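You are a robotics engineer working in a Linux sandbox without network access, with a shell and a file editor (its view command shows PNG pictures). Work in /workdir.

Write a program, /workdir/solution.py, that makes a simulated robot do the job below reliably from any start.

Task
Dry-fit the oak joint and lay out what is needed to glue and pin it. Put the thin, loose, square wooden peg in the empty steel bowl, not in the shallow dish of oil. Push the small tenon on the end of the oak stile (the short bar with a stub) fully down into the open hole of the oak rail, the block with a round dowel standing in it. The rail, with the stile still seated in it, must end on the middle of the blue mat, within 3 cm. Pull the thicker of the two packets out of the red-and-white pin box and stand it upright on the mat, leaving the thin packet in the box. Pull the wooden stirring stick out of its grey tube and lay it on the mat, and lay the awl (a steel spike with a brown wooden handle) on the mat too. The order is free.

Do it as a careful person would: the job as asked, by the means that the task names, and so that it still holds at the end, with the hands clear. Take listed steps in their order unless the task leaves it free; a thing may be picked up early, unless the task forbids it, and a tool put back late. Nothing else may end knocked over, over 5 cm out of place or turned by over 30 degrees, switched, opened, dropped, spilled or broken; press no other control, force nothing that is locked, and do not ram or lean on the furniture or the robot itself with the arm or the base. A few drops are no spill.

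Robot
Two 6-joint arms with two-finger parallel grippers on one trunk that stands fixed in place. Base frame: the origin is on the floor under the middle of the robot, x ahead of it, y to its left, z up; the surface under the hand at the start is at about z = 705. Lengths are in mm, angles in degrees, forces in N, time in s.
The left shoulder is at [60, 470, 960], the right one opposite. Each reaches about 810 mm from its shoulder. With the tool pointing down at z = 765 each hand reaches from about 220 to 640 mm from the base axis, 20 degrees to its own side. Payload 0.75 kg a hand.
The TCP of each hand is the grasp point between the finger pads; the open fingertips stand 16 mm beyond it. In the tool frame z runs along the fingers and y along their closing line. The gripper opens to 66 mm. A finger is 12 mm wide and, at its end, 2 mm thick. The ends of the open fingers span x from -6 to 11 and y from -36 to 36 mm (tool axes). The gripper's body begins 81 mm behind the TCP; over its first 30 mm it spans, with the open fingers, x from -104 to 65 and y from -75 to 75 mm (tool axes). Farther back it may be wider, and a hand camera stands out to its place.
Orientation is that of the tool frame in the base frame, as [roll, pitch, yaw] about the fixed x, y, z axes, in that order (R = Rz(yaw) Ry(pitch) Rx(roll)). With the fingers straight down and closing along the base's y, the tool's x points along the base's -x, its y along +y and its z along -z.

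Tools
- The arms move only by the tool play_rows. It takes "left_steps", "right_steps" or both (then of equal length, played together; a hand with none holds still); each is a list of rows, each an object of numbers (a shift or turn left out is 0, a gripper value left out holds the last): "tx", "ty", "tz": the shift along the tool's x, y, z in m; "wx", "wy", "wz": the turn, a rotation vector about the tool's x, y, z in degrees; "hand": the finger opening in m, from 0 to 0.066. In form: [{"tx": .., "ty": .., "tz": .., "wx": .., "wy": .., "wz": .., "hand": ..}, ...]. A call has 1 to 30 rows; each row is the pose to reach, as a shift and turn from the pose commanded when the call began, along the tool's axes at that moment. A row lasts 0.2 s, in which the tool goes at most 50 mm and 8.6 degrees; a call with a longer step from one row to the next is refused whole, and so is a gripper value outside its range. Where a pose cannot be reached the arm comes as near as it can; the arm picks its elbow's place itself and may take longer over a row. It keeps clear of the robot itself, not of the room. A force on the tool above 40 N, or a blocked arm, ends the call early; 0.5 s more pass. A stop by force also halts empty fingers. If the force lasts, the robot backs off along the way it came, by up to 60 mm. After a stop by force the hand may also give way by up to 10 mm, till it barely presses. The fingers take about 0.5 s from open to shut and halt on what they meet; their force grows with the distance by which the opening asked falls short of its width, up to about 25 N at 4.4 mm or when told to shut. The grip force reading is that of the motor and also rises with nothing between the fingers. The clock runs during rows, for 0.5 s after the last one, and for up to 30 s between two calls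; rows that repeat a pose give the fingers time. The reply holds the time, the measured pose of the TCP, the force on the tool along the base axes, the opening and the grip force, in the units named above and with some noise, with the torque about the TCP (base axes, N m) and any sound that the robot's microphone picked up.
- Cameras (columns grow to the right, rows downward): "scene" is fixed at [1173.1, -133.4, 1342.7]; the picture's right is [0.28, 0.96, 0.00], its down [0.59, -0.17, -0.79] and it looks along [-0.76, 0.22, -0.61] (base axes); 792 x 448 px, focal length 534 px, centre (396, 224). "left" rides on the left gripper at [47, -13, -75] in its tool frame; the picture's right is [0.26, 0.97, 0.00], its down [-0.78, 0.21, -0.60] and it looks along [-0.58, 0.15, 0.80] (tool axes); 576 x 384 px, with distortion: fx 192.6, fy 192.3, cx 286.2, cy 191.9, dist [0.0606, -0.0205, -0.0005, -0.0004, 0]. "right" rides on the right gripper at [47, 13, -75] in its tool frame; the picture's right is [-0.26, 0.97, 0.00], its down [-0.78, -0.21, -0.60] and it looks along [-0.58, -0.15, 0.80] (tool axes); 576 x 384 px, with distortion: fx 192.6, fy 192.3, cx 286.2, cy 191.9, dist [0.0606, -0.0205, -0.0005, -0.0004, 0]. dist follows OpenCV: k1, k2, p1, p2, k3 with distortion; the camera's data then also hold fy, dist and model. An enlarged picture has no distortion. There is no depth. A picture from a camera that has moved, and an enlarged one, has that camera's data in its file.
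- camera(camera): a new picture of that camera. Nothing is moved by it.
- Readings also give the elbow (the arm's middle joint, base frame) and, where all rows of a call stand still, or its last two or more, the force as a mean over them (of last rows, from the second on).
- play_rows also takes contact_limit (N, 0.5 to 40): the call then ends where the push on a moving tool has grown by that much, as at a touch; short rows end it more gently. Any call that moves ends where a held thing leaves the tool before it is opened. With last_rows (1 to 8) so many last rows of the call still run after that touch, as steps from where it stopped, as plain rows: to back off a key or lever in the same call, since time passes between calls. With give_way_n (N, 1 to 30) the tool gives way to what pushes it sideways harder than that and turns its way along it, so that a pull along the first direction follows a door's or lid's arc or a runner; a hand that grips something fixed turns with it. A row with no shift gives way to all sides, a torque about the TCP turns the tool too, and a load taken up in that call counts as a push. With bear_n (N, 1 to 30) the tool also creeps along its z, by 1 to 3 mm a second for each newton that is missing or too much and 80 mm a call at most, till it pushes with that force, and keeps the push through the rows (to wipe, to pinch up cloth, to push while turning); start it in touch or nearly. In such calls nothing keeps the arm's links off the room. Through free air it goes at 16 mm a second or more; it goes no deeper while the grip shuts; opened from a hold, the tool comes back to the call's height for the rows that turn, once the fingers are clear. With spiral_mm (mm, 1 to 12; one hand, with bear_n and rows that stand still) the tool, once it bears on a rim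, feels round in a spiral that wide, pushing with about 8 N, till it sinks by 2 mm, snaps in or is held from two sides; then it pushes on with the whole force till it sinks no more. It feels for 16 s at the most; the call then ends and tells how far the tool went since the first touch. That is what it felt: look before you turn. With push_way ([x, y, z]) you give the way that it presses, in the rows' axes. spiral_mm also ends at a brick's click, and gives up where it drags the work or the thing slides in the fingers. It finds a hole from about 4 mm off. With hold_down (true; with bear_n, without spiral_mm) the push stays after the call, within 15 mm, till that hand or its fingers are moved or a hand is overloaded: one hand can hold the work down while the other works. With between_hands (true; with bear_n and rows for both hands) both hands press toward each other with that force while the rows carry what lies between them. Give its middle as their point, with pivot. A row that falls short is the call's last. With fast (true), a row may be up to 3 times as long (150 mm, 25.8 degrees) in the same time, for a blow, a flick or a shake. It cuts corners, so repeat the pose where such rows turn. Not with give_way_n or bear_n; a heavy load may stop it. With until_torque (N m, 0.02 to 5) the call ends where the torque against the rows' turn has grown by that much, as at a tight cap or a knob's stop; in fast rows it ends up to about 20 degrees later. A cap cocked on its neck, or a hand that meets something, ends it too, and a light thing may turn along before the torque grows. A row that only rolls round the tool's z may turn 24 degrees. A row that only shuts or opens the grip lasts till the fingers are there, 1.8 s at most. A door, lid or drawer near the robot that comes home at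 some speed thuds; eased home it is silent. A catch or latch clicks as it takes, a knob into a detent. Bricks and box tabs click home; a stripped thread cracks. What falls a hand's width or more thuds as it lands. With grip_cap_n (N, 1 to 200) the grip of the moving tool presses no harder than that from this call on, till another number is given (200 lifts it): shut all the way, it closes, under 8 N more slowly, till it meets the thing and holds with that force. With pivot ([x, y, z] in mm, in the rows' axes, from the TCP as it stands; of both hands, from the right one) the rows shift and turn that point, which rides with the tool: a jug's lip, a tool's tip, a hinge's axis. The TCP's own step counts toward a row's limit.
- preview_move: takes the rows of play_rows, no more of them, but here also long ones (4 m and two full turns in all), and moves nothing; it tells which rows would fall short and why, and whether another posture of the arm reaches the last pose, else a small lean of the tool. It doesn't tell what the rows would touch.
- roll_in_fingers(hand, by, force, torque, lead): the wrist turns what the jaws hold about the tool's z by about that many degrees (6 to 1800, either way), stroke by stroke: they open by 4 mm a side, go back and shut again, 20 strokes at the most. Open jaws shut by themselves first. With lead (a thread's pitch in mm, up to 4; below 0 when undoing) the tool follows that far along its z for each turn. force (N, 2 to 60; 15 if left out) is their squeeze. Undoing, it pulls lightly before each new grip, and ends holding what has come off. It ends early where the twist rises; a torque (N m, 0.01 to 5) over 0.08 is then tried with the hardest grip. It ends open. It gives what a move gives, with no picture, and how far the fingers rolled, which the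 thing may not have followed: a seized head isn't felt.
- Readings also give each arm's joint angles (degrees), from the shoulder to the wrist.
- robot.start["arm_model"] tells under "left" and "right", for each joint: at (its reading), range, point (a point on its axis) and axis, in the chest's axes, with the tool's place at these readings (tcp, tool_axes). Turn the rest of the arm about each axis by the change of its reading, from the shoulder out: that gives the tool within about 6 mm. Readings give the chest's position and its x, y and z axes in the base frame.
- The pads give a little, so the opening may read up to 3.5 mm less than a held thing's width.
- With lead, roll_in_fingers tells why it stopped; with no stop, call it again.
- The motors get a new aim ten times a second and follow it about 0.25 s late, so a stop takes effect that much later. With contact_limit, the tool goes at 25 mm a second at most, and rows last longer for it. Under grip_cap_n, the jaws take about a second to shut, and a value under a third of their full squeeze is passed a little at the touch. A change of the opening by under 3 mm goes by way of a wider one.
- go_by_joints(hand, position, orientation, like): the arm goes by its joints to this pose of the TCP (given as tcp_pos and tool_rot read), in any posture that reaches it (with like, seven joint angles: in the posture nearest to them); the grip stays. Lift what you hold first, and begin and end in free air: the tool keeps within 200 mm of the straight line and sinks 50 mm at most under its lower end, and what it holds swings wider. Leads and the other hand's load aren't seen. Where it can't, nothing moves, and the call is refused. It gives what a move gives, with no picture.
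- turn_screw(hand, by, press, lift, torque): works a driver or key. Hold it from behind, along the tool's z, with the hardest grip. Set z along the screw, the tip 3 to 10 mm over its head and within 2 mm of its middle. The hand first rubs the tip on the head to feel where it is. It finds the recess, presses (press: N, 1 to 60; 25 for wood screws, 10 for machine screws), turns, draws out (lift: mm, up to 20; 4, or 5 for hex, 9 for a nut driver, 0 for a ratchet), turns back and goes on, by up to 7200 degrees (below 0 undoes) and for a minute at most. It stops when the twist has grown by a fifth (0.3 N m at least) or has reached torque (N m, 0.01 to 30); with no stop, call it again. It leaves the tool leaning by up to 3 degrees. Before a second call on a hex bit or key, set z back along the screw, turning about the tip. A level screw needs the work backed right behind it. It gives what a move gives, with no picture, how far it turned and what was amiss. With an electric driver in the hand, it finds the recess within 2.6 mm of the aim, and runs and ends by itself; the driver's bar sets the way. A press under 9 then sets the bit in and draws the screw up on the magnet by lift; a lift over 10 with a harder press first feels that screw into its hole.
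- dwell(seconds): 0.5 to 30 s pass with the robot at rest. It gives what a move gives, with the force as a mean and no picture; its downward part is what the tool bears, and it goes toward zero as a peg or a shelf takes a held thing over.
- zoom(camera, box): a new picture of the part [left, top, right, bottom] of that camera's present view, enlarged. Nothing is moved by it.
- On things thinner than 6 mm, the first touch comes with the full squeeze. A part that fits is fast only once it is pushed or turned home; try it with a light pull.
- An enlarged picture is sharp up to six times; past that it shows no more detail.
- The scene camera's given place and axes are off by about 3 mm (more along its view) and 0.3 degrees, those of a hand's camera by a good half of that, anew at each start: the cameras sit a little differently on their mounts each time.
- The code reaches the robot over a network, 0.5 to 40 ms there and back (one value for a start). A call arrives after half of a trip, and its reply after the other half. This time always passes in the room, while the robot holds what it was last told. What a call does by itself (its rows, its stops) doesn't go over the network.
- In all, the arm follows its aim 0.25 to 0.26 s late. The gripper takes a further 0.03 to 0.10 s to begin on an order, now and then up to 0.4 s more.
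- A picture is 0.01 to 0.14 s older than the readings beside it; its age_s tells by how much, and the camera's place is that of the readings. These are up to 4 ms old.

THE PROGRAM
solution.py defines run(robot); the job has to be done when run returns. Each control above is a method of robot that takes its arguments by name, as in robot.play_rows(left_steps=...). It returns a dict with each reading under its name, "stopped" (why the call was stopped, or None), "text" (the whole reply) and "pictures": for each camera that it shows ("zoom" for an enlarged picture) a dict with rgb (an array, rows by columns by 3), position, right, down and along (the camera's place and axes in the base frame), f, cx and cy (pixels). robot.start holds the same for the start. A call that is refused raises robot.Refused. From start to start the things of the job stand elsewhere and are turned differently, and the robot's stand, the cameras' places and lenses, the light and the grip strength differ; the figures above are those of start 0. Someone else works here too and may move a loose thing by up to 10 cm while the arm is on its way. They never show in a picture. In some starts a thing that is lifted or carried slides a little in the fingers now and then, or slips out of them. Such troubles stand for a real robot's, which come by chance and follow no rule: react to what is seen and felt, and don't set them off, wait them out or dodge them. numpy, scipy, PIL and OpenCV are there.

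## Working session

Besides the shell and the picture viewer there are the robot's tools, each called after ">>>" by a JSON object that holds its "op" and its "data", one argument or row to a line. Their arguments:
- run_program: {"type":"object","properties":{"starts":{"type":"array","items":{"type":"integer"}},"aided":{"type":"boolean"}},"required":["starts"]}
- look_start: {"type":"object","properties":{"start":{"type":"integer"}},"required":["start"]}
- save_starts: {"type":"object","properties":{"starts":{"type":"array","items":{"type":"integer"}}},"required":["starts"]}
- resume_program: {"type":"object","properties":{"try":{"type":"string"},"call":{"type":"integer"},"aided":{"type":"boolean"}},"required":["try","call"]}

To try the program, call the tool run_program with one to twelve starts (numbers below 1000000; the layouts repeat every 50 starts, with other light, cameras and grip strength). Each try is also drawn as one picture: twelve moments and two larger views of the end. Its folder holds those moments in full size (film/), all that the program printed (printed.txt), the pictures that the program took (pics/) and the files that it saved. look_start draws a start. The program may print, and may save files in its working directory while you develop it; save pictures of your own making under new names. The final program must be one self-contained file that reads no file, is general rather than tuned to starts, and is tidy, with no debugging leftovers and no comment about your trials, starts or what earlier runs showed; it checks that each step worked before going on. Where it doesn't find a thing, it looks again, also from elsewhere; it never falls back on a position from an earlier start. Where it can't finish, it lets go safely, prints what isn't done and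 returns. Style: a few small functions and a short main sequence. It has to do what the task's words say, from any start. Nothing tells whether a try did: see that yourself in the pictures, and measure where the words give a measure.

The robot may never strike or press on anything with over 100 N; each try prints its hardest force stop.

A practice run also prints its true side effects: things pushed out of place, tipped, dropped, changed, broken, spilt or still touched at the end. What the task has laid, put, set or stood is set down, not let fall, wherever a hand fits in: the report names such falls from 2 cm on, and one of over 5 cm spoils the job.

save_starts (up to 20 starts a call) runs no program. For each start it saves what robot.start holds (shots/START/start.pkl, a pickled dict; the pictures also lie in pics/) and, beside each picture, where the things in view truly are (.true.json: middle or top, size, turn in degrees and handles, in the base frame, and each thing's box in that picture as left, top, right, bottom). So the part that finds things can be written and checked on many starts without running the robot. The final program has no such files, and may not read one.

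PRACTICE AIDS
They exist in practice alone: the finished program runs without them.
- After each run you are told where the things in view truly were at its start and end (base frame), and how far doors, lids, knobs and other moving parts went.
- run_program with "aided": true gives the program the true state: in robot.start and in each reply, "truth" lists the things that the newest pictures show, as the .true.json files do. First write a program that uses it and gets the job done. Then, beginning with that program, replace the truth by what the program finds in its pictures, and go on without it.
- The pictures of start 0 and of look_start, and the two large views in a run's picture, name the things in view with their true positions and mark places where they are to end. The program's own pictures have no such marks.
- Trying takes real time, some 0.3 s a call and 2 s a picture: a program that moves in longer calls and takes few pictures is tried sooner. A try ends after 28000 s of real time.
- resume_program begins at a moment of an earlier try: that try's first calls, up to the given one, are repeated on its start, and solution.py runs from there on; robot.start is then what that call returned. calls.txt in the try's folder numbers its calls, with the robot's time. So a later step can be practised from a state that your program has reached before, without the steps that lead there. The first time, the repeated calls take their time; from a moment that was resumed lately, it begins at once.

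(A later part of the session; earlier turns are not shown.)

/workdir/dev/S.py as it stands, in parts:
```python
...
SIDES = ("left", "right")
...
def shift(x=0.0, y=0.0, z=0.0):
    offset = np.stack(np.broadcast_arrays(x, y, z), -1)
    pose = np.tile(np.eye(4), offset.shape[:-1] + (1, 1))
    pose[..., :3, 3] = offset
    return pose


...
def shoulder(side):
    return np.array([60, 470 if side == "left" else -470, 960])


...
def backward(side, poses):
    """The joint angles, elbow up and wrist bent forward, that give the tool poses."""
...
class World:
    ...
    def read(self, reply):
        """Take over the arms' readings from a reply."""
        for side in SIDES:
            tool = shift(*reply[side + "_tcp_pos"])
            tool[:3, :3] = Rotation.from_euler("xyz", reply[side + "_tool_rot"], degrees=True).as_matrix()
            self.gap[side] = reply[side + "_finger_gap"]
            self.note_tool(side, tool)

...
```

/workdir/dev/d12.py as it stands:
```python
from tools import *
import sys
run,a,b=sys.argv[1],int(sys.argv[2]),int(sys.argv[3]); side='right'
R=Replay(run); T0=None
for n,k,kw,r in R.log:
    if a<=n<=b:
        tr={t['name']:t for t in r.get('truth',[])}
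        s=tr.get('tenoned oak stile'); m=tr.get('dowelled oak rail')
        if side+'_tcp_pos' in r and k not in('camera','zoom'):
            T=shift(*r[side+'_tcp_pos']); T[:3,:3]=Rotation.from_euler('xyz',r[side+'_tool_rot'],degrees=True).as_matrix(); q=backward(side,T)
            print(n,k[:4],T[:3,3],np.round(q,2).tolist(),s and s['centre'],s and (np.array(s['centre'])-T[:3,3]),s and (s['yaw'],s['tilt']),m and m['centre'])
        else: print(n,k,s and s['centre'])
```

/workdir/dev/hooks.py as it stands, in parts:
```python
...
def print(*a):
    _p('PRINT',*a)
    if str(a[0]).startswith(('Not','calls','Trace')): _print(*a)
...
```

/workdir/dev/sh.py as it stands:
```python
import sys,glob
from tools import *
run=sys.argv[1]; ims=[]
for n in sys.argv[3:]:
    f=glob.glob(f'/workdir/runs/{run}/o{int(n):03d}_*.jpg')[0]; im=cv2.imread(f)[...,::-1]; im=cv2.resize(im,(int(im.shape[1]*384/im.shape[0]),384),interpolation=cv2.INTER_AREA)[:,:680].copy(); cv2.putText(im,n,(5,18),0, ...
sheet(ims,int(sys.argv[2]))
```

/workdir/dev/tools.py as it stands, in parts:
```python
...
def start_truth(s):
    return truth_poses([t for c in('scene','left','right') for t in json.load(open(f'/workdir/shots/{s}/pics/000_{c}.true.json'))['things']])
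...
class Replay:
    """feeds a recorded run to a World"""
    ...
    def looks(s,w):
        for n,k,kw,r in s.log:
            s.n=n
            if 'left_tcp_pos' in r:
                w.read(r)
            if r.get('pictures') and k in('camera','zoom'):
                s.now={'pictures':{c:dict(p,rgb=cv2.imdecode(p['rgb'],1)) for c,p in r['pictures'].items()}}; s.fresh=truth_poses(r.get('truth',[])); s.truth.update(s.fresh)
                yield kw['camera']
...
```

View /workdir/runs/014_start15/film.png

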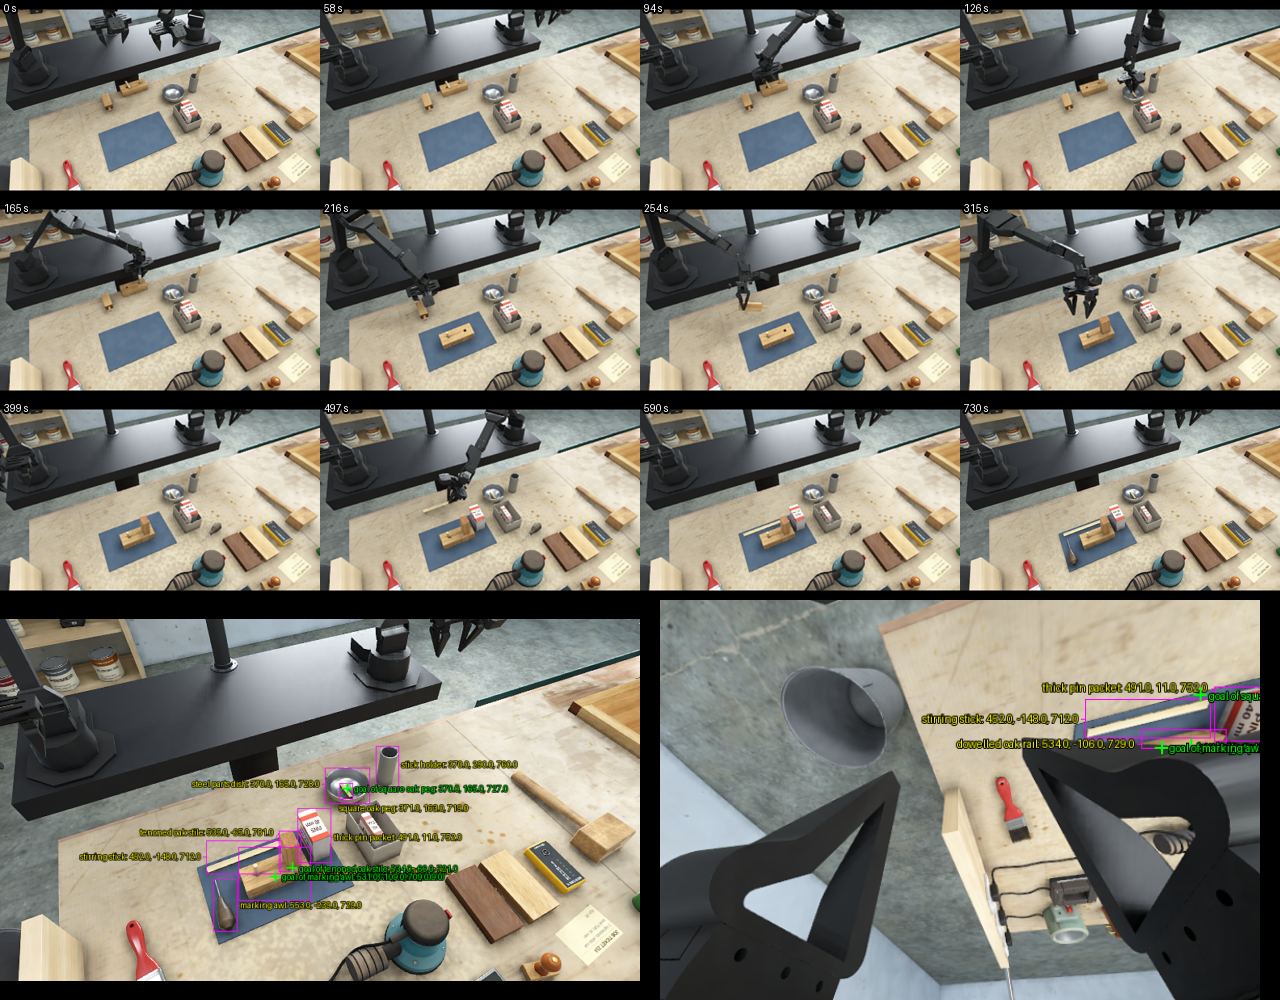

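```bash
cd /workdir/dev; export OMP_NUM_THREADS=1 OPENBLAS_NUM_THREADS=1; cat > lgx.sh <<'E'
#!/bin/bash
# run from to [filter]
awk -F'[][ ]' -v a=$2 -v b=$3 '$2>=a && $2<=b' /workdir/runs/$1/dbg.txt | grep -v "${4:-ZZZ}" | sed 's/\[ */[/g; s/  */ /g' | cut -c1-${5:-190}
E
chmod +x lgx.sh; ./lgx.sh 014_start0 130 143 ; python3 d12.py 014_start0 130 141 | cut -c1-170;  ./lgx.sh 014_start15 151 164 ; python3 d12.py 014_start15 151 162| cut -c1-170; ./lgx.sh 014_start13 230 243; python3 d12.py 014_start13 230 241| cut -c1-170
```

```text
[130 253s] nudge [0.0, 0.23, 0.0] way [1.4 -0.1 -0.1] cross [1.4 -0.1] lead [-0.05, -0.46, -0.17] F [-2.3, 0.0, 4.4]
[131 254s] nudge [0.0, 1.21, -0.73] way [2.1 0.5 5.8] cross [-0.2 -0.1] lead [0.11, -0.17, -0.61] F [-11.7, -3.0, 6.7]
[131 254s] PECK True
[132 256s] slide right miss [1.4 0.6 2.2] [0. 0.2 0.2] at [541.5 -168.2 792.6] lead [0. -0. -0.5 0.5 -0.2 -0.6] F [-8.2, -4.2, 9.3] 
[134 259s] press 15 {} [545.2 -165.2 792.3]
[136 259s] look 135 scene f1384 2.0s mat:0.94/0.59[1. -1.5 0. ] rail:0.65/0.78[-3.1 -2.5 0.2] stile:0.49/0.77[1.2 -1. -0. ] bowl:0.53/0.45[1.1 -1.7 -0.6] box:0.77/0.37[0.9 -1.3 0.5] thin :0.
[136 259s] look 136 right f182 2.0s mat:0.84/0.15[1. -1.5 0. ] rail:0.57/0.17[-3.1 -2.5 0.2] stile:0.66/0.61[1.2 -1. -0. ] bowl:0.63/0.54[1.1 -1.7 -0.6] box:0.70/0.28[0.9 -1.3 0.5] tube:0.70
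[137 264s] fingers 56 -> 56.2
[138 266s] slide right miss [0.1 -0.3 2.3] [0.3 -0.1 0.1] at [544. -217.4 811.9] lead [-0.1 -2.8 -0.2 -0.3 0.3 0.1] F [17.4, 4.2, -11.4] 
[139 267s] fingers 66 -> 65.9
[141 267s] look 140 scene f2216 2.0s rail:0.74/0.49[-3.1 -1.8 0.2] stile:0.67/0.87[1.1 -1.7 0.8]
[141 267s] look 141 right f352 2.0s mat:0.88/0.25[0.3 -1.5 0. ] rail:0.60/0.42[-3.1 -1.8 0.2] stile:0.78/0.83[1.1 -1.7 0.8] bowl:0.60/1.00[1.1 -1.7 -0.6] box:0.83/0.34[1. -1.2 0.5] tube:0.87
[141 267s] GRIP stile right w 30 grace 0 [549. -159.6 795. ] lean 30 toward -1 x -180 q [39.6 44.2 80.1 -34.6 36.1 60.3] site [-13.2 3.9 -0. ] 0.1s
[143 278s] travel right miss [-0.8 0. -1.3] [-0.1 -0.1 -0.2] at [520.8 -159.3 841.5] lead [0. -0.3 0.3 0.1 -0.7 -0.5] F [1.4, 2.1, 5.3] 
130 play [ 528.5 -160.5  809.5] [15.15, 51.92, 80.67, 78.37, 64.33, 51.7] [538.0, -160.0, 806.0] [ 9.5  0.5 -3.5] (-180.0, 1) [579.0, -160.0, 729.0]
131 play [ 528.1 -161.4  803.6] [15.0, 52.83, 80.39, 78.7, 64.63, 51.29] [538.0, -161.0, 801.0] [ 9.9  0.4 -2.6] (-180.0, 1) [579.0, -160.0, 729.0]
132 play [ 531.  -160.5  784.7] [15.04, 55.83, 78.48, 79.24, 64.26, 49.6] [541.0, -160.0, 782.0] [10.   0.5 -2.7] (-180.0, 1) [580.0, -160.0, 729.0]
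133 play [ 534.6 -157.6  784.2] [15.1, 56.85, 77.1, 80.1, 64.8, 49.25] [544.0, -158.0, 782.0] [ 9.4 -0.4 -2.2] (180.0, 1) [583.0, -158.0, 729.0]
134 go_b [ 534.6 -157.4  784.3] [15.1, 56.89, 77.07, 80.2, 64.86, 49.21] [544.0, -158.0, 782.0] [ 9.4 -0.6 -2.3] (180.0, 1) [583.0, -158.0, 729.0]
135 zoom [544.0, -158.0, 782.0]
136 zoom [544.0, -158.0, 782.0]
137 play [ 533.1 -157.9  780.9] [15.09, 57.22, 77.1, 80.07, 64.93, 49.22] [544.0, -158.0, 781.0] [10.9 -0.1  0.1] (180.0, 0) [583.0, -158.0, 729.0]
138 play [ 534.2 -209.6  803.9] [9.21, 52.47, 81.92, 76.48, 68.89, 48.21] [544.0, -158.0, 781.0] [  9.8  51.6 -22.9] (180.0, 0) [583.0, -158.0, 729.0]
139 play [ 532.5 -210.7  803.2] [9.18, 52.28, 82.09, 75.77, 68.88, 48.49] [544.0, -158.0, 781.0] [ 11.5  52.7 -22.2] (180.0, 0) [583.0, -158.0, 729.0]
140 zoom [544.0, -158.0, 781.0]
141 zoom [544.0, -158.0, 781.0]
[151 292s] nudge [0.0, 0.59, 0.0] way [0.3 -1.1 -1.6] cross [0.6 -0.6] lead [0.2, -0.45, -0.66] F [-2.0, -4.4, 4.7]
[152 294s] nudge [-0.0, 1.14, -0.7] way [0.9 -0.1 6.3] cross [-0.4 -2. ] lead [0.2, -0.32, -0.95] F [-10.5, -13.8, 6.9]
[152 294s] PECK True
[153 295s] slide right miss [1. 1.5 2.3] [-0.1 -0.2 0.3] at [525.3 -68.2 819.3] lead [-0.1 -0.2 -0.6 -0.2 0.3 0.7] F [-11.2, -16.4, 11.9] 
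[155 299s] press 15 {} [531.9 -67. 818.7]
[157 299s] look 156 scene f1671 1.9s mat:0.97/0.60[-2.5 -1.1 0. ] rail:0.80/0.85[-2.6 -0.8 0.3] stile:0.56/0.76[1.4 -0.7 -0.2] box:0.71/0.16[-2.4 -0.4 0.4]
[157 299s] look 157 right f190 1.9s stile:0.60/0.54[1.4 -0.7 -0.2] thin :0.85/0.26[-2.5 -0.2 -0.2]
[157 299s] track stile 0.61/1.30 [537.4 -66.7 781.8] [1.4 -0.7 -0.2] inhand [-36.3 0.2 4.4 1.1 173.3 -0.5] 0.2s
[158 304s] fingers 56 -> 56.2
[159 306s] slide right miss [1. 1.2 2. ] [0. -0.1 -0.3] at [478. -66.2 824.9] lead [0.2 -3.1 0.6 0.1 0.2 0.2] F [8.5, 14.4, -13.4] 
[160 307s] fingers 66 -> 65.7
[162 307s] look 161 scene f2423 2.1s mat:0.92/0.32[-2.5 -1. 0. ] rail:0.80/0.68[-3.2 -1.5 0.3] stile:0.50/0.87[3.4 -1.9 1.9]
[162 307s] look 162 right f372 2.1s rail:0.79/0.30[-3.2 -1.5 0.3] stile:0.54/0.83[3.4 -1.9 1.9]
[162 307s] GRIP stile right w 30 grace 0 [533.7 -63.6 822. ] lean 30 toward 84 x -87 q [34. 52.8 56.9 27.1 52.8 -70.9] site [-39.2 -3.9 0. ] 0.2s
[164 319s] travel right miss [-0.5 -0.4 0.3] [-0.1 -0.3 -0. ] at [530.5 -91. 870.1] lead [-0.2 -0.1 -0. 0.4 -0.4 -0.4] F [5.1, 4.0, 5.7] 
151 play [522.3 -62.6 841.1] [56.55, 54.03, 83.82, -113.3, 61.49, -37.4] [531.0, -68.0, 808.0] [  8.7  -5.4 -33.1] (90.0, 1) [532.0, -108.0, 729.0]
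152 play [522.1 -62.8 833.2] [56.55, 55.04, 83.41, -113.39, 61.55, -37.37] [531.0, -68.0, 800.0] [  8.9  -5.2 -33.2] (90.0, 0) [532.0, -108.0, 729.0]
153 play [523.8 -62.  814.8] [56.46, 58.09, 81.45, -113.99, 62.07, -36.12] [532.0, -67.0, 781.0] [  8.2  -5.  -33.8] (90.0, 0) [532.0, -108.0, 729.0]
154 play [530.4 -60.9 814. ] [56.05, 59.93, 79.11, -115.08, 63.42, -35.71] [536.0, -66.0, 782.0] [  5.6  -5.1 -32. ] (91.0, 4) [532.0, -108.0, 729.0]
155 go_b [530.4 -60.8 814.2] [56.06, 59.96, 79.08, -115.13, 63.5, -35.75] [536.0, -66.0, 782.0] [  5.6  -5.2 -32.2] (91.0, 4) [532.0, -108.0, 729.0]
156 zoom [536.0, -66.0, 782.0]
157 zoom [536.0, -66.0, 782.0]
158 play [530.4 -60.8 814.4] [56.04, 59.94, 79.16, -115.33, 63.53, -35.66] [533.0, -66.0, 781.0] [  2.6  -5.2 -33.4] (91.0, 0) [533.0, -107.0, 729.0]
159 play [476.4 -60.  820.6] [61.72, 55.71, 88.03, -112.1, 68.74, -32.24] [533.0, -66.0, 781.0] [ 56.6  -6.  -39.6] (91.0, 0) [533.0, -107.0, 729.0]
160 play [476.  -60.8 821.7] [61.73, 55.44, 88.31, -111.98, 68.77, -32.02] [533.0, -66.0, 781.0] [ 57.   -5.2 -40.7] (91.0, 0) [533.0, -107.0, 729.0]
161 zoom [533.0, -66.0, 781.0]
162 zoom [533.0, -66.0, 781.0]
[230 407s] nudge [0.0, 0.59, 0.0] way [-1.3 -0.5 -2. ] cross [-0.7 -0.1] lead [-0.16, -0.29, -0.65] F [-6.3, -4.2, 8.0]
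[231 408s] nudge [-0.0, 1.16, -0.6] way [-0.4 1. 6.9] cross [-2.5 -0.8] lead [-0.03, -0.22, -0.93] F [-11.9, -8.3, 8.1]
[231 408s] PECK True
[232 410s] slide right miss [0.9 1.5 2.1] [0.3 -0. 0.2] at [530.8 -172.5 791.9] lead [-0.1 0.1 -0.5 -1.2 0.5 1.2] F [-11.6, -10.6, 13.8] 
[234 414s] press 15 {} [535.4 -170.3 791.5]
[236 414s] look 235 scene f1998 2.2s mat:0.98/0.79[-2.8 -1.7 0.3] box:0.68/0.47[-1.5 -1.4 0.6] thin :0.73/0.17[-1.2 -1.3 0.1] rail:0.78/0.83[-4.9 -2.3 0.2] stile:0.53/0.76[-1. -1.1 0.5]
[236 414s] look 236 right f182 2.2s mat:0.86/0.24[-2.8 -1.7 0.3] box:0.81/0.57[-1.5 -1.4 0.6] thin :0.69/0.50[-1.2 -1.3 0.1] awl:0.28/0.59[-1.1 -1.1 -0.8] stile:0.54/0.61[-1. -1.1 0.5]
[236 414s] track awl 0.33/0.61 [506.9 178.9 720.2] [-1.1 -1.1 -0.8] 0.3s
[236 414s] best awl 0.37 [499.9 172.7 720.1] 155 1.2s [-8.1 -7.3 -0.9]
[237 420s] fingers 56 -> 56.5
[238 422s] slide right miss [-0.2 0.2 1.5] [0.2 -0.3 -0.1] at [485.1 -182.5 810.8] lead [0. -2.7 0.2 -0.2 -0.1 0.2] F [9.3, 9.2, -12.4] 
[239 423s] fingers 66 -> 66.1
[241 423s] look 240 scene f3532 2.3s mat:0.97/0.18[-2.7 -1.7 0.2] rail:0.68/0.43[-5.6 -2.3 0.2] stile:0.52/0.87[-0.9 -0.8 0.5]
[241 423s] look 241 right f350 2.3s mat:0.93/0.21[-2.7 -1.7 0.2] box:0.82/0.42[-1.5 -1.4 0.6] thin :0.75/0.20[-1.2 -1.3 0.1] rail:0.91/0.36[-5.6 -2.3 0.2] stile:0.50/0.83[-0.9 -0.8 0.5]
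[241 423s] GRIP stile right w 40 grace 0 [544. -167.7 827.7] lean 30 toward 14 x -165 q [36.6 36.9 86.4 -22.5 28.6 35.7] site [-46.2 0. 0.1] 0.1s
230 play [ 522.4 -158.1  811.8] [41.87, 39.67, 110.63, -143.88, 40.43, -19.56] [544.0, -170.0, 808.0] [ 21.6 -11.9  -3.8] (105.0, 0) [581.0, -160.0, 729.0]
231 play [ 522.2 -159.2  803. ] [41.73, 40.77, 110.31, -144.19, 40.38, -19.32] [543.0, -171.0, 799.0] [ 20.8 -11.8  -4. ] (105.0, 0) [581.0, -160.0, 729.0]
232 play [ 522.  -156.9  784.9] [42.19, 44.17, 108.97, -144.74, 42.76, -17.94] [543.0, -168.0, 781.0] [ 21.  -11.1  -3.9] (105.0, 0) [582.0, -160.0, 729.0]
233 play [ 526.6 -154.6  784.2] [42.05, 45.43, 107.95, -145.95, 44.5, -16.82] [547.0, -167.0, 782.0] [ 20.4 -12.4  -2.2] (105.0, 3) [583.0, -158.0, 729.0]
234 go_b [ 526.6 -154.5  784.4] [42.07, 45.45, 107.96, -145.99, 44.62, -16.78] [547.0, -166.0, 782.0] [ 20.4 -11.5  -2.4] (105.0, 3) [583.0, -158.0, 729.0]
235 zoom [547.0, -166.0, 782.0]
236 zoom [547.0, -166.0, 782.0]
237 play [ 526.1 -154.9  782.3] [42.07, 45.66, 107.95, -146.01, 44.61, -16.76] [545.0, -167.0, 781.0] [ 18.9 -12.1  -1.3] (105.0, 0) [583.0, -158.0, 729.0]
238 play [ 476.6 -167.3  803.8] [46.11, 38.58, 119.63, -143.55, 49.61, -14.77] [545.0, -167.0, 781.0] [ 68.4   0.3 -22.8] (105.0, 0) [583.0, -158.0, 729.0]
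239 play [ 475.9 -168.   804.9] [46.11, 38.3, 119.91, -143.55, 49.61, -14.76] [545.0, -167.0, 781.0] [ 69.1   1.  -23.9] (105.0, 0) [583.0, -158.0, 729.0]
240 zoom [545.0, -167.0, 781.0]
241 zoom [545.0, -167.0, 781.0]
```

```bash
cd /workdir/dev; export OMP_NUM_THREADS=1 OPENBLAS_NUM_THREADS=1; ./lgx.sh 014_start10 272 296 "settle" 230; echo; ./lgx.sh 014_start18 160 256 "settle\|look.*scene" 210
```

```text
[272 530s] fingers 32 -> 31.9
[273 532s] slide right miss [1.1 -1.8 2.8] [-0.1 0.2 -0.1] at [566.7 -238.9 785.6] lead [0. -2.9 -0. 0. 0.3 0. ] F [20.4, 9.7, -8.2] 
[274 534s] fingers 66 -> 66.1
[276 534s] look 275 scene f2649 2.1s mat:0.91/0.43[2.7 2.4 -0. ] rail:0.80/0.85[2.5 2.2 0.5] stile:0.61/0.87[6. 4.6 0.9] packe:0.79/0.55[2.4 2.4 0.1] stick:0.87/0.88[3.4 2.7 0.1]
[276 534s] look 276 right f330 2.1s mat:0.91/0.54[2.7 2.4 -0. ] rail:0.66/0.24[2.5 2.2 0.5] stick:0.89/0.99[3.4 2.7 0.1]
[276 534s] GRIP awl left w 37 grace 0 [614.4 350.1 728.6] lean 13 toward 5 x -140 q [13.7 53.3 71.1 -5.1 43.1 57. ] site [-32.5 0.8 6.2] 2.6s
[277 545s] travel right miss [-0.3 2.3 -1.5] [-0.1 0.3 0. ] at [299.7 -467.7 1038.5] lead [-0.6 -1.1 -0.4 0. 0.8 -0.3] F [13.7, 0.9, 3.4] 
[279 550s] travel left miss [-1.1 -1.5 2.2] [-0.1 0.4 0. ] at [600.7 347.6 784.4] lead [-0.1 0.2 -0.5 0.4 0.1 -0.6] F [4.1, -1.2, 5.6] 
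[282 550s] look 280 left f193 2.4s awl:0.12/1.00[-26.9 8.2 0.1]
[282 550s] look 281 scene f3316 2.4s awl:0.05/0.90[-45.9 9.2 1.1]
[282 550s] look 282 left f339 2.4s awl:0.04/1.00[-58.9 10.2 3.1]
[282 550s] track awl 0.07/2.90 [640.1 369.2 720.1] [-58.9 10.2 3.1] 0.3s
[282 550s] best awl 0.21 [669.7 365.3 720.1] 28 1.7s [-29.3 6.3 3.1]
[282 550s] PRINT the awl isn't to be seen
[283 558s] slide left miss [-0.9 -1.4 3.3] [-0.1 -0.1 -0.3] at [590.2 345.2 825.9] lead [0. -2.6 0.1 0.1 -0.1 -0.3] F [21.1, -4.5, -6.3] 
[284 562s] travel left miss [0.4 0.7 -1.8] [0. -0.2 0.3] at [300.4 470.7 1038.2] lead [-0. -1.6 0.1 0.1 0.3 -0.3] F [14.6, -0.4, 4.9] 
[289 562s] look 286 scene f1675 3.6s stile:0.66/0.36[6. 4.6 0.9] bowl:0.92/0.40[2.8 2.3 -0.4] packe:0.82/0.18[2.3 2.3 0.1] stick:0.74/0.18[3.4 2.8 0.1] peg:0.72/0.64[2.1 2.2 -0.3]
[289 562s] look 287 scene f1622 3.6s bowl:0.91/1.00[2.8 2.3 -0.4] box:0.73/0.23 packe:0.92/0.63[2.3 2.3 0.1] tube:0.83/1.00[1.7 2.7 -0. ] peg:0.69/1.00[2.1 2.2 -0.3]
[289 562s] look 288 scene f1425 3.6s mat:0.94/0.91[2.8 2.7 -0. ] rail:0.81/0.84[2.5 2.2 0.5] stile:0.61/0.86[6. 4.6 0.9] bowl:0.88/0.46[2.8 2.3 -0.4] box:0.71/0.52 packe:0.89/1.00[2.3 2.3 0.1] thin :0.87/0.75 stick:0.83/1.00[3.4 2
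[289 562s] look 289 scene f1377 3.6s mat:0.94/0.63[2.8 2.7 -0. ] rail:0.82/0.84[2.5 2.2 0.5] stile:0.62/0.85[6. 4.6 0.9] bowl:0.92/1.00[2.8 2.3 -0.4] box:0.76/0.98 packe:0.89/1.00[2.3 2.3 0.1] thin :0.86/0.74 tube:0.84/1.00[1.7 2.
[289 562s] best awl 0.52 [721.8 364.5 720.1] -2 2.1s [1.8 -0.5 2.1]
[289 562s] GRIP awl left w 37 grace 0 [688.2 366.4 729.6] lean 27 toward -16 x -177 q [8.3 59.6 61.1 7.3 32.6 4.7] site [-34.6 0.9 7.2] 1.0s
[290 576s] travel left miss [-0.5 -1. -1.1] [0.2 -0.1 0. ] at [663.7 372.3 777.5] lead [0. -0.5 0.3 0.5 -0.4 -0.6] F [5.5, 0.0, 5.3] 
[293 576s] look 291 left f193 2.6s awl:0.56/1.00[2. -0.3 2. ]
[293 576s] look 292 scene f2902 2.6s awl:0.54/1.00[2. -0.3 2. ]
[293 576s] look 293 left f360 2.6s awl:0.62/1.00[2. -0.3 2. ]
[293 576s] track awl 0.59/3.00 [722. 364.7 720. ] [2. -0.3 2. ] 0.3s
[294 582s] slide left miss [1. 0.3 0.5] [-0.1 0.2 -0.2] at [676.8 370.1 755. ] lead [0.2 -0.4 -0.8 0.4 -0.3 -0.2] F [-21.5, 4.1, 5.5] 
[296 582s] look 295 scene f2902 1.7s awl:0.45/1.00[1.9 -0.3 2. ]
[296 582s] look 296 left f316 1.7s awl:0.53/1.00[1.9 -0.3 2. ]
[296 582s] track awl 0.50/2.00 [721.9 364.7 720. ] [1.9 -0.3 2. ] 0.2s

[163 306s] slide left miss [0.3 -0.7 1.2] [-0. 0.5 0.4] at [605.8 158.5 804.1] lead [-0.3 -0.3 -1.1 0.9 -0.1 -1.2] F [-15.9, 11.4, 5.4] 
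[165 308s] fingers 0 -> 43.7
[167 311s] PRINT the left arm was stopped: stopped in row 9 (left hand): the held thing left the tool; the commanded pose is now the measured one
[169 317s] travel left miss [-0.1 -0. -0.1] [0.3 -0. 0.3] at [299.9 470. 1039.9] lead [-0.4 -1.4 0.2 0.4 0.1 -0.6] F [12.7, -1.1, 3.0] 
[174 318s] best packet 0.73 [625.5 161.2 752. ] -2 1.0s [0.5 -4.8 -0. ]
[174 318s] GRIP packet left w 44 grace 0 [601.7 161.6 803.1] lean 38 toward -1 x 178 q [36.7 48. 73.6 -42.7 33.4 63.7] site [-24.6 0. 51.2] 0.7s
[176 330s] travel left miss [-2.8 -1.4 1.1] [-0.2 -0.2 0.1] at [565.4 161. 847.8] lead [-0. 0.1 -0.2 -0.5 -0.4 0.2] F [2.3, -2.6, 5.1] 
[179 330s] look 177 left f193 3.0s mat:0.85/0.24[0.4 -5.7 -0.1] rail:0.63/0.34[0.4 -5.6 0.2] box:0.87/0.44[2.2 -5.2 0.4] thin :0.65/0.57[1.9 -5. -0.2] awl:0.62/0.24[3.2 -5.9 -0.9] packe:0.90/0.62[1.7 -4.5 -0.3]
[179 330s] look 179 left f395 3.0s mat:0.79/0.19[0.4 -5.7 -0.1] box:0.87/0.46[2.2 -5.2 0.4] thin :0.71/0.63[1.9 -5. -0.2] awl:0.63/0.29[3.2 -5.9 -0.9] packe:0.82/0.62[1.7 -4.5 -0.3]
[180 336s] slide left miss [0.6 1.7 -1.7] [0.2 0.1 0.1] at [585.6 163.9 823.4] lead [-0.1 -0.2 -1. -0.2 -0.2 0. ] F [-14.8, 12.2, 4.7] 
[182 336s] look 182 left f369 2.1s mat:0.79/0.17[0.4 -5.6 -0.1] box:0.86/0.40[2. -5.2 0.4] thin :0.64/0.53[1.8 -5. -0.1] awl:0.60/0.16[3.1 -5.8 -0.9] packe:0.77/0.62[1.5 -4.4 -0.2]
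[187 344s] slide left miss [0.5 -0.3 -0.1] [-0.1 0.2 0.1] at [602.3 161.7 802.9] lead [-0.2 -0.3 -0.9 0.5 -0.1 -0.6] F [-15.5, 13.0, 4.6] 
[188 346s] fingers 0 -> 43.6
[189 348s] slide left miss [-1.4 1.2 -6.7] [0.1 -0.4 -0.1] at [601.3 162.7 896.3] lead [-0.1 -3.4 -1.5 0.2 0.7 -0.4] F [0.5, 0.7, -12.7] 
[191 348s] look 191 left f338 2.0s thin :0.80/0.39[3.4 -5.1 -0.1] awl:0.55/0.92[3.1 -5.7 -0.9] packe:0.87/0.78[1.9 -5.3 0.1]
[191 348s] PLACE packet True 1 [592. 4.7 752. ] -15 hand [568.4 11.1 802.8] lean 37 toward -16 x 165 0.2s
[192 355s] travel left miss [-2. 1.9 -3.6] [0.2 -0.5 -0.1] at [566.4 13. 854.1] lead [-0.1 -0.4 -1.6 -0.4 -0.3 0.1] F [-20.6, 21.7, -0.1] 
[194 355s] look 194 left f296 2.1s rail:0.79/0.43[0.2 -5.9 0.2] stile:0.54/0.38[2.6 -6.8 0.4] box:0.53/0.36[3.4 -4.8 0.4] thin :0.67/0.27[2.2 -4.6 -0.1] packe:0.92/0.78[0.7 -4.4 1.5]
[197 355s] look 195 left f193 2.8s rail:0.79/0.40[0.4 -5.8 0.3] stile:0.67/0.31[2.5 -6.7 0.4] box:0.77/0.63[2.6 -4.2 0.4] thin :0.70/0.28[1.8 -4.3 -0.1] awl:0.52/0.72[3.2 -5.6 -0.9] packe:0.89/0.71[1.1 -4.4 0.3
[197 355s] look 197 left f245 2.8s rail:0.79/0.48[0.4 -5.8 0.3] stile:0.63/0.37[2.5 -6.7 0.4] box:0.57/0.31[2.6 -4.2 0.4] packe:0.92/0.78[1.1 -4.4 0.3]
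[198 364s] slide left miss [-3.4 2.3 -7.4] [0.2 -1.1 -0.1] at [565.4 13.1 809.2] lead [0.2 -0.7 -0.7 -0.9 -0.5 0.4] F [-14.4, 16.0, 2.4] 
[200 364s] look 200 left f288 2.2s rail:0.86/0.22[0.4 -5.7 0.3] box:0.66/0.18[2.5 -4.4 0.4] packe:0.91/0.77[1.4 -4.6 0.6]
[204 370s] PRINT the left arm was stopped: stopped in row 1 (left hand): the force on the tool passed its limit at 40 N (the readings are from after the stop); the commanded pose is now the measured one
[205 372s] slide left miss [-4.8 4.3 -30.4] [1.2 -2.2 -0.7] at [562.1 18.5 813.7] lead [-0.1 -5.9 -1. 0.2 0.1 -0.3] F [17.2, -18.9, -20.5] 
[205 372s] PLACE packet True 1 [591.9 -25.3 752. ] -45 hand [574.8 -8.2 802.6] lean 37 toward -46 x 134 0.2s
[207 375s] PRINT the left arm was stopped: stopped in row 6 (left hand): the force on the tool passed its limit at 40 N (the readings are from after the stop); the commanded pose is now the measured one
[208 376s] slide left miss [-5.2 4.7 -32.8] [0.5 -2.9 -0.3] at [558.3 14.2 816.2] lead [0. -6.1 -1. 0. 0.1 -0.1] F [20.5, -19.7, -21.1] 
[208 376s] PLACE packet True 1 [581.9 -15.2 752. ] -60 hand [569.9 5.7 802.6] lean 37 toward -61 x 119 0.2s
[210 378s] PRINT the left arm was stopped: stopped in row 2 (left hand): the force on the tool passed its limit at 40 N (the readings are from after the stop); the commanded pose is now the measured one
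[211 380s] slide left miss [-2.5 1.6 -8.2] [-0. -0.9 -0.2] at [554.9 17.8 844.3] lead [-0.1 -3.7 -1.6 0.1 0.4 -0.2] F [0.2, -1.0, -12.7] 
[213 382s] PRINT the left arm was stopped: stopped in row 2 (left hand): the force on the tool passed its limit at 40 N (the readings are from after the stop); the commanded pose is now the measured one
[214 384s] slide left miss [-2. 1.2 -7.4] [0.1 -0.9 -0.3] at [543.8 28.3 860.1] lead [-0. -3.8 -1.2 -0. 0.1 0.1] F [-0.2, -0.7, -12.9] 
[216 390s] travel left miss [-0.3 1.4 -4.9] [-0. -0.4 -0.3] at [379.6 -34.5 893.7] lead [0.2 -0.6 -1.2 0.3 -0.1 0.3] F [-12.3, 15.7, 0.9] 
[217 394s] slide left miss [-2.2 0.5 -0. ] [0. 0.1 -0.2] at [377.7 -35.4 798.6] lead [0. -0. -0.5 -0.3 0. 0.5] F [-1.1, 1.7, 6.8] 
[218 395s] fingers 60 -> 59.7
[219 397s] slide left miss [0.3 0.1 0.6] [0.2 0. -0.3] at [378. -1.5 841.1] lead [-0.2 -2.9 0.1 -0.2 0.4 0. ] F [11.6, -14.5, -8.9] 
[220 398s] fingers 66 -> 65.6
[222 405s] travel left miss [-0.4 -0.4 -0.3] [0.1 -0. -0.3] at [299.6 469.6 1039.7] lead [-0.4 -1.3 0.1 -0. 0.2 0.2] F [13.7, -1.2, 2.5] 
[227 405s] best packet 0.59 [661.6 155.5 751.9] -1 1.1s [285.6 210.5 3.9]
[227 405s] best packet 0.72 [377.2 -59.4 748. ] 89 2.2s [1.2 -4.4 0. ]
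[227 405s] GRIP stick left w 16 grace 0 [369.4 433.2 722.2] lean 30 toward -56 x -56 q [-9.6 30.1 139.6 92.1 27.9 22. ] site [87.8 0. 14.2] 0.8s
[229 422s] travel left miss [-0.3 0.4 -1.4] [0.2 0.1 -0.1] at [353.5 456.3 768.4] lead [-0. -0.1 0.3 0.2 -0.4 0.1] F [5.4, 1.2, 6.6] 
[232 422s] look 230 left f193 2.7s stick:0.00/0.51[-65.8 70.6 -100. ]
[232 422s] look 232 left f278 2.7s stick:0.00/0.51[-65.8 70.6 -100. ]
[232 422s] track stick 0.10/1.37 [419.2 360.6 708. ] [-65.8 70.6 -100. ] 0.3s
[232 422s] best stick 0.49 [487.4 283.3 808.4] -168 0.7s [2.4 -6.7 0.4]
[232 422s] best stick 0.13 [423.9 357.1 708. ] 126 0.9s [-61.1 67.1 -100. ]
[232 422s] PRINT the stick isn't to be seen
[233 430s] slide left miss [0.4 0.8 0.4] [-0.1 0.1 -0.1] at [342.5 474.8 803.9] lead [-0.1 -1.9 0.4 0.1 0.2 -0.1] F [10.6, 2.3, -11.1] 
[235 437s] travel left miss [0.1 -0. -0.9] [-0.2 0.2 0. ] at [300.1 470. 1039.1] lead [0.3 -1.2 -1.1 -0.3 0.5 0. ] F [2.7, -0.1, -9.5] 
[240 438s] best stick 0.54 [486.1 288.3 808.3] 166 1.1s [1.1 -1.7 0.3]
[240 438s] best stick 0.69 [413.4 366.2 708. ] 123 2.2s [-71.6 76.2 -100. ]
[240 438s] GRIP stick left w 16 grace 0 [364.9 439.7 722.2] lean 30 toward -56 x -56 q [-11.2 30. 140.2 91.2 28.3 21. ] site [87.8 0. 14.2] 0.4s
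[242 455s] travel left miss [-1.1 1.6 -1.2] [0.1 0.2 -0. ] at [348.3 464.1 768.7] lead [0.2 0.1 0.2 0.5 -0.3 -0.1] F [3.3, 1.0, 5.9] 
[245 455s] look 243 left f193 2.6s stick:0.00/0.51[-70.6 77.4 -100. ]
[245 455s] look 245 left f278 2.6s stick:0.00/0.51[-70.6 77.4 -100. ]
[245 455s] track stick 0.13/1.41 [414.4 367.4 708. ] [-70.6 77.4 -100. ] 0.3s
[245 455s] best stick 0.53 [486.4 284.6 808.4] -177 0.7s [1.4 -5.4 0.4]
[245 455s] best stick 0.12 [417.8 361.4 708. ] 124 0.8s [-67.2 71.4 -100. ]
[245 455s] PRINT the stick has moved
[246 463s] slide left miss [0.3 0.8 0.3] [-0.2 0. -0.1] at [337.2 482.4 803.8] lead [-0.1 -1.9 0.2 -0.1 0.2 0.3] F [11.0, 2.5, -11.7] 
[246 463s] GRIP stick left w 16 grace 0 [485.8 285.2 893.8] lean 36 toward 1 x 1 q [31.9 12.8 115.3 -45.6 28.1 -113. ] site [-84.1 -0. -14.8] 0.3s
[249 478s] travel left miss [-0.4 -0.9 -0.8] [0. 0.2 -0.2] at [453.3 283.6 937.6] lead [0.1 -0. 0.2 -0.3 -0.4 0.3] F [1.6, -0.7, 6.5] 0.8s
[252 478s] look 250 left f193 2.7s mat:0.94/0.69[0.4 -5.7 -0.2] rail:0.68/0.85[0.6 -5.3 0.3] stile:0.54/0.41[2.6 -6.3 0.4] bowl:0.69/0.51[2.6 -5. -0.7] box:0.80/0.85[2.4 -4.7 0.4] thin :0.65/1.00[1.8 -4.9 -0.2]
[252 478s] look 252 left f395 2.7s mat:0.90/0.21[0.4 -5.7 -0.2] bowl:0.82/0.31[2.6 -5. -0.7] box:0.85/0.78[2.4 -4.7 0.4] thin :0.66/0.63[1.8 -4.9 -0.2] tube:0.72/0.93[2.5 -4.5 0.2] peg:0.74/0.50[2.9 -4.5 0.7] s
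[252 478s] track stick 0.45/2.51 [486.5 285.8 808.3] [1.5 -4.2 0.3] 0.3s
[253 484s] slide left miss [0.6 -0.3 0.3] [0.2 -0. 0.2] at [469.7 284.8 916.8] lead [-0.1 0. -0.8 -0.4 -0.2 0.4] F [-11.7, 6.9, 2.7] 
[255 484s] look 255 left f394 1.9s bowl:0.92/0.28[2.5 -4.9 -0.7] box:0.82/0.68[2.6 -4.9 0.4] thin :0.65/0.55[2. -5.1 -0.1] tube:0.88/0.83[2.6 -4.6 0.2] peg:0.67/0.68[2.6 -4.3 0.5] stick:0.42/1.00[1.7 -4.3 0.3]
[255 484s] track stick 0.52/1.51 [486.7 285.7 808.3] [1.7 -4.3 0.3] 0.2s
[256 489s] slide left miss [0.5 0.3 0.3] [0.2 -0.1 0.2] at [486.2 285.8 894. ] lead [-0. 0.1 -0.9 -0.4 -0. 0.4] F [-11.8, 6.8, 2.5] 
```

```bash
cd /workdir/dev; export OMP_NUM_THREADS=1 OPENBLAS_NUM_THREADS=1; cat > lg.py <<'E'
from tools import *
import sys,re
run,a,b=sys.argv[1],int(sys.argv[2]),int(sys.argv[3]); side=sys.argv[4]
R=Replay(run)
for n,k,kw,r in R.log:
    if a<=n<=b:
        tr=' '.join(f"{t.get('centre',t.get('top'))} y{t.get('yaw')} t{t.get('tilt')}".replace('.0','') for t in r.get('truth',[]) if any(x in t['name'] for x in sys.argv[5:]))
        if side+'_tcp_pos' in r and k not in('camera','zoom'):
            T=shift(*r[side+'_tcp_pos']); T[:3,:3]=Rotation.from_euler('xyz',r[side+'_tool_rot'],degrees=True).as_matrix(); q=backward(side,T)
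            print(re.sub(' +',' ',f"{n} {k[:4]} {r['time']} {T[:3,3]} q{q} F{np.array(r[side+'_contact_force'])} g{r[side+'_finger_gap']} {'STOP '+r['stopped'][11:60] if r['stopped'] else ''} {'REACH' if 'out of reach' in r['text'] else ''} {tr}"))
        elif tr: print(n,k,tr)
E
python3 lg.py 014_start18 164 168 left "thick pin"; python3 lg.py 014_start18 198 214 left "thick pin"; python3 sh.py 014_start18 2 251 252 254 255
```

```text
164 play 306.8 [604.8 157.9 803.6] q[ 36.9 49.2 71. -41.9 35.3 63.5] F[-16.5 13.8 4.3] g59.9 [628, 164, 752] y-90 t0
165 play 308.1 [604.9 158. 803.5] q[ 36.8 49.2 71. -41.7 35.3 63.1] F[-16.1 11.1 5.9] g43.7 [628, 164, 752] y-90 t0
166 play 310.2 [606.3 158.5 872.2] q[ 36.8 42.6 69.6 -36.2 41.2 56.4] F[-1.4 0.6 3.7] g0.0 STOP row 9 (left hand): the held thing left the tool; [625, 166, 752] y-91 t0
167 go_b 311.0 [606.4 158.7 869.1] q[ 36.8 42.8 69.7 -36.3 41. 56.5] F[-1.5 1.4 4.3] g0.0 [625, 166, 752] y-91 t0
168 play 315.8 [ 319.2 474.6 1037. ] q[ 2.7 -19.3 114.4 -4.9 84.2 3.5] F[12.6 -1.8 3.5] g0.0 [625, 166, 752] y-91 t0
198 play 363.7 [564. 13.2 808.5] q[ 48.1 60.9 45.8 -29.6 45.8 46.3] F[-14.4 16. 2.4] g43.6 [586, 12, 757] y-105 t2
199 zoom [586, 12, 757] y-105 t2
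200 zoom [586, 12, 757] y-105 t2
201 play 367.8 [566.4 10.6 810.7] q[ 48.2 61. 45.5 -30.5 45. 46.9] F[-9.6 11.6 -4.9] g43.6 [590, 10, 760] y-105 t1
202 play 368.6 [567.1 11.5 811.5] q[ 48.1 61.1 45.1 -30.2 45.4 46.4] F[ 2. -2.8 -11.4] g43.6 [590, 11, 761] y-105 t1
203 play 369.8 [567.2 12.8 811.4] q[ 48. 60.9 45.6 -30.3 45.2 46.8] F[ 9.7 -10. -1.1] g43.6 STOP row 1 (left hand): the force on the tool passed i [590, 12, 761] y-105 t1
204 go_b 370.5 [565.8 14.4 804.1] q[ 48. 61.4 45.6 -30.1 45.4 46.9] F[ 1.5 -3. 3.5] g43.6 [588, 14, 753] y-105 t1
205 play 372.1 [561.3 19.2 813.7] q[ 48.1 60.5 44.7 -28.3 49.5 44.4] F[ 17.2 -18.9 -20.5] g43.6 [583, 20, 763] y-105 t3
206 play 374.0 [563.4 8.7 812.7] q[ 45.4 60.5 43.8 -14.2 45.8 19.6] F[ 7.9 -6.9 -0.8] g43.6 STOP row 6 (left hand): the force on the tool passed i [582, 3, 763] y-120 t5
207 go_b 374.8 [561.9 10.7 806.7] q[ 45.4 60.9 43.9 -14.2 46.1 19.6] F[-16.9 16.5 5.9] g43.6 [579, 6, 756] y-120 t5
208 play 376.3 [557.1 15.9 814. ] q[ 45.4 60.5 42.2 -13.3 51. 18.4] F[ 20.5 -19.7 -21.1] g43.6 [572, 12, 763] y-120 t8
209 play 377.4 [556.4 17.4 810.8] q[ 45.3 60.4 42.9 -13. 50.6 18. ] F[-7.3 8.3 -1.1] g43.6 STOP row 2 (left hand): the force on the tool passed i [572, 14, 759] y-121 t9
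210 go_b 378.2 [556.1 17.9 810.3] q[ 45.4 60.5 42.9 -13.3 50.8 18.5] F[-1.8 2.3 7.1] g43.6 [571, 14, 759] y-120 t9
211 play 379.9 [554. 19.9 842. ] q[ 45.4 58.1 41.3 -12.4 55.7 17.1] F[ 0.2 -1. -12.7] g43.6 [568, 17, 791] y-121 t9
212 play 381.4 [547.2 27.3 834.1] q[ 45.3 57.2 43.9 -12.3 56. 17. ] F[-16.4 16.8 -2.7] g43.6 STOP row 2 (left hand): the force on the tool passed i [560, 25, 782] y-121 t12
213 go_b 382.2 [545. 29.3 825.3] q[ 45.4 57.7 44.4 -12.4 56. 17.2] F[ 3.2 -3.6 3.5] g43.6 [557, 28, 773] y-121 t13
214 play 383.7 [543.4 30.9 857.9] q[ 45.4 55.9 41.3 -11.7 61.6 15.9] F[ -0.2 -0.7 -12.9] g43.6 [555, 30, 805] y-121 t13
```

View /workdir/pics/z.png

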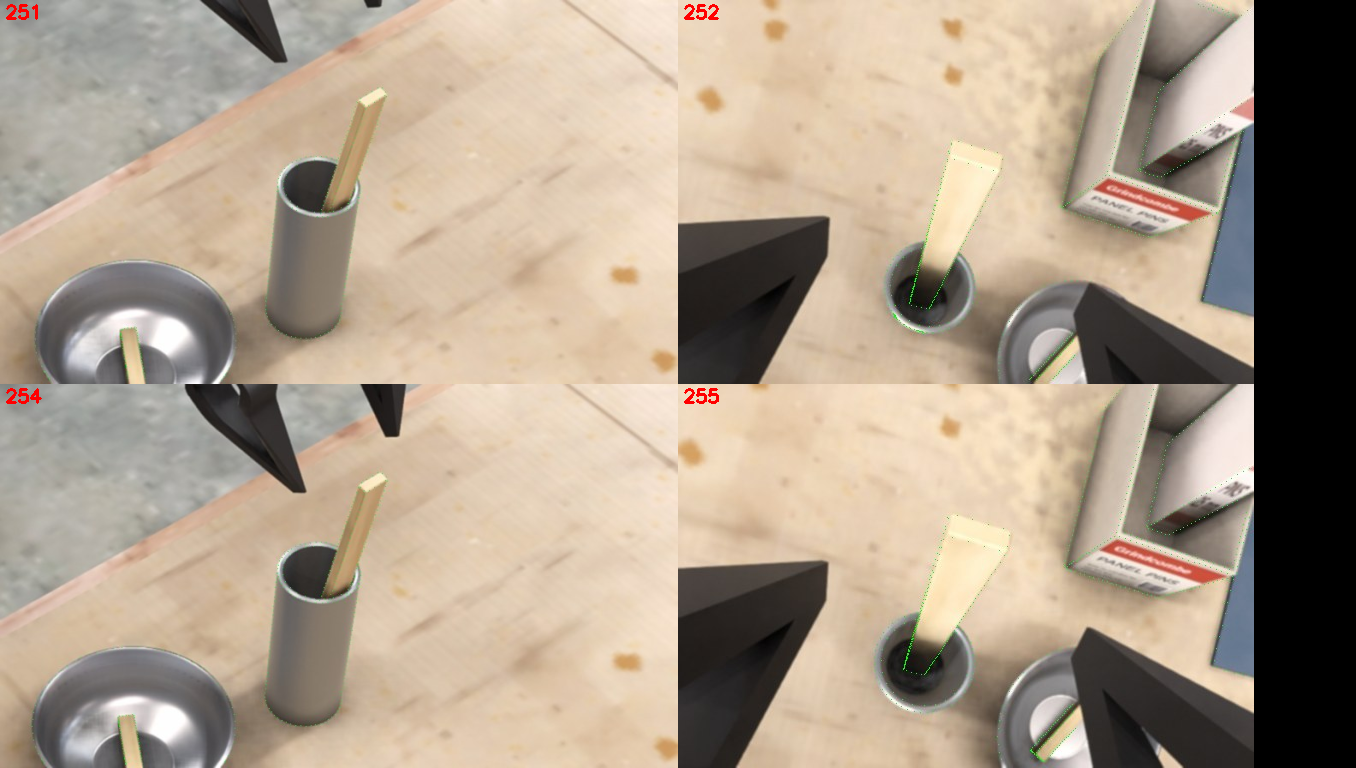

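```bash
cd /workdir/dev; export OMP_NUM_THREADS=1 OPENBLAS_NUM_THREADS=1; cat > d19.py <<'E'
from tools import *
import sys,os,collections
D=collections.defaultdict(list)
for run in sorted(os.listdir('../runs')):
    if not run.startswith(('012','014')) or run=='012_start18': continue
    R=Replay(run)
    for n,k,kw,r in R.log:
        for side in SIDES:
            if side+'_steps' in kw:
                q=r[side+'_joint angles']; g=r[side+'_finger_gap']
                D[(43<g<44.5,int(q[3]//5*5))].append((norm(r[side+'_contact_force']),bool(r['stopped'] and 'force' in r['stopped']),np.hypot(*(np.array(r[side+'_tcp_pos'])-shoulder(side))[:2]),run[4:]))
for k in sorted(D):
    if k[1]<75: a=D[k]; print(k,len(a),'maxF %.0f'%max(x[0] for x in a),'stops',sum(x[1] for x in a),'r %.0f'%np.mean([x[2] for x in a]),sorted({x[3] for x in a}) if k[0] else '')
C=collections.defaultdict(list)
for s in range(40): C[tuple(start_truth(s)['mat'][:2,3].round(-1).tolist())].append(s)
print(dict(C))
E
python3 d19.py
```

```text
(False, 35) 3 maxF 38 stops 1 r 658 
(False, 40) 8 maxF 35 stops 1 r 663 
(False, 45) 52 maxF 37 stops 0 r 627 
(False, 50) 70 maxF 34 stops 0 r 647 
(False, 55) 116 maxF 32 stops 0 r 613 
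(False, 60) 89 maxF 31 stops 0 r 615 
(False, 65) 123 maxF 29 stops 0 r 592 
(False, 70) 107 maxF 26 stops 0 r 585 
(True, 40) 16 maxF 40 stops 3 r 690 ['start15', 'start18', 'start2']
(True, 45) 29 maxF 37 stops 3 r 691 ['start0', 'start15', 'start18', 'start2', 'start5']
(True, 50) 18 maxF 39 stops 0 r 692 ['start0', 'start10', 'start13', 'start5']
(True, 55) 3 maxF 10 stops 0 r 695 ['start13']
(True, 60) 5 maxF 27 stops 0 r 711 ['start2']
(True, 65) 13 maxF 29 stops 0 r 647 ['start10', 'start18', 'start2', 'start5']
(True, 70) 10 maxF 23 stops 0 r 615 ['start0', 'start10', 'start13', 'start18']
{(580.0, -160.0): [0, 1, 3, 7, 11, 13, 19, 20, 23, 25, 27, 28, 29, 31, 34, 36, 38], (630.0, -160.0): [2, 21, 24, 33, 35], (630.0, -110.0): [4, 10, 16, 18, 22], (580.0, -210.0): [5, 6, 26, 37], (530.0, -210.0): [8, 30], (580.0, -110.0): [9, 12, 14, 32], (530.0, -110.0): [15, 17], (530.0, -160.0): [39]}
```

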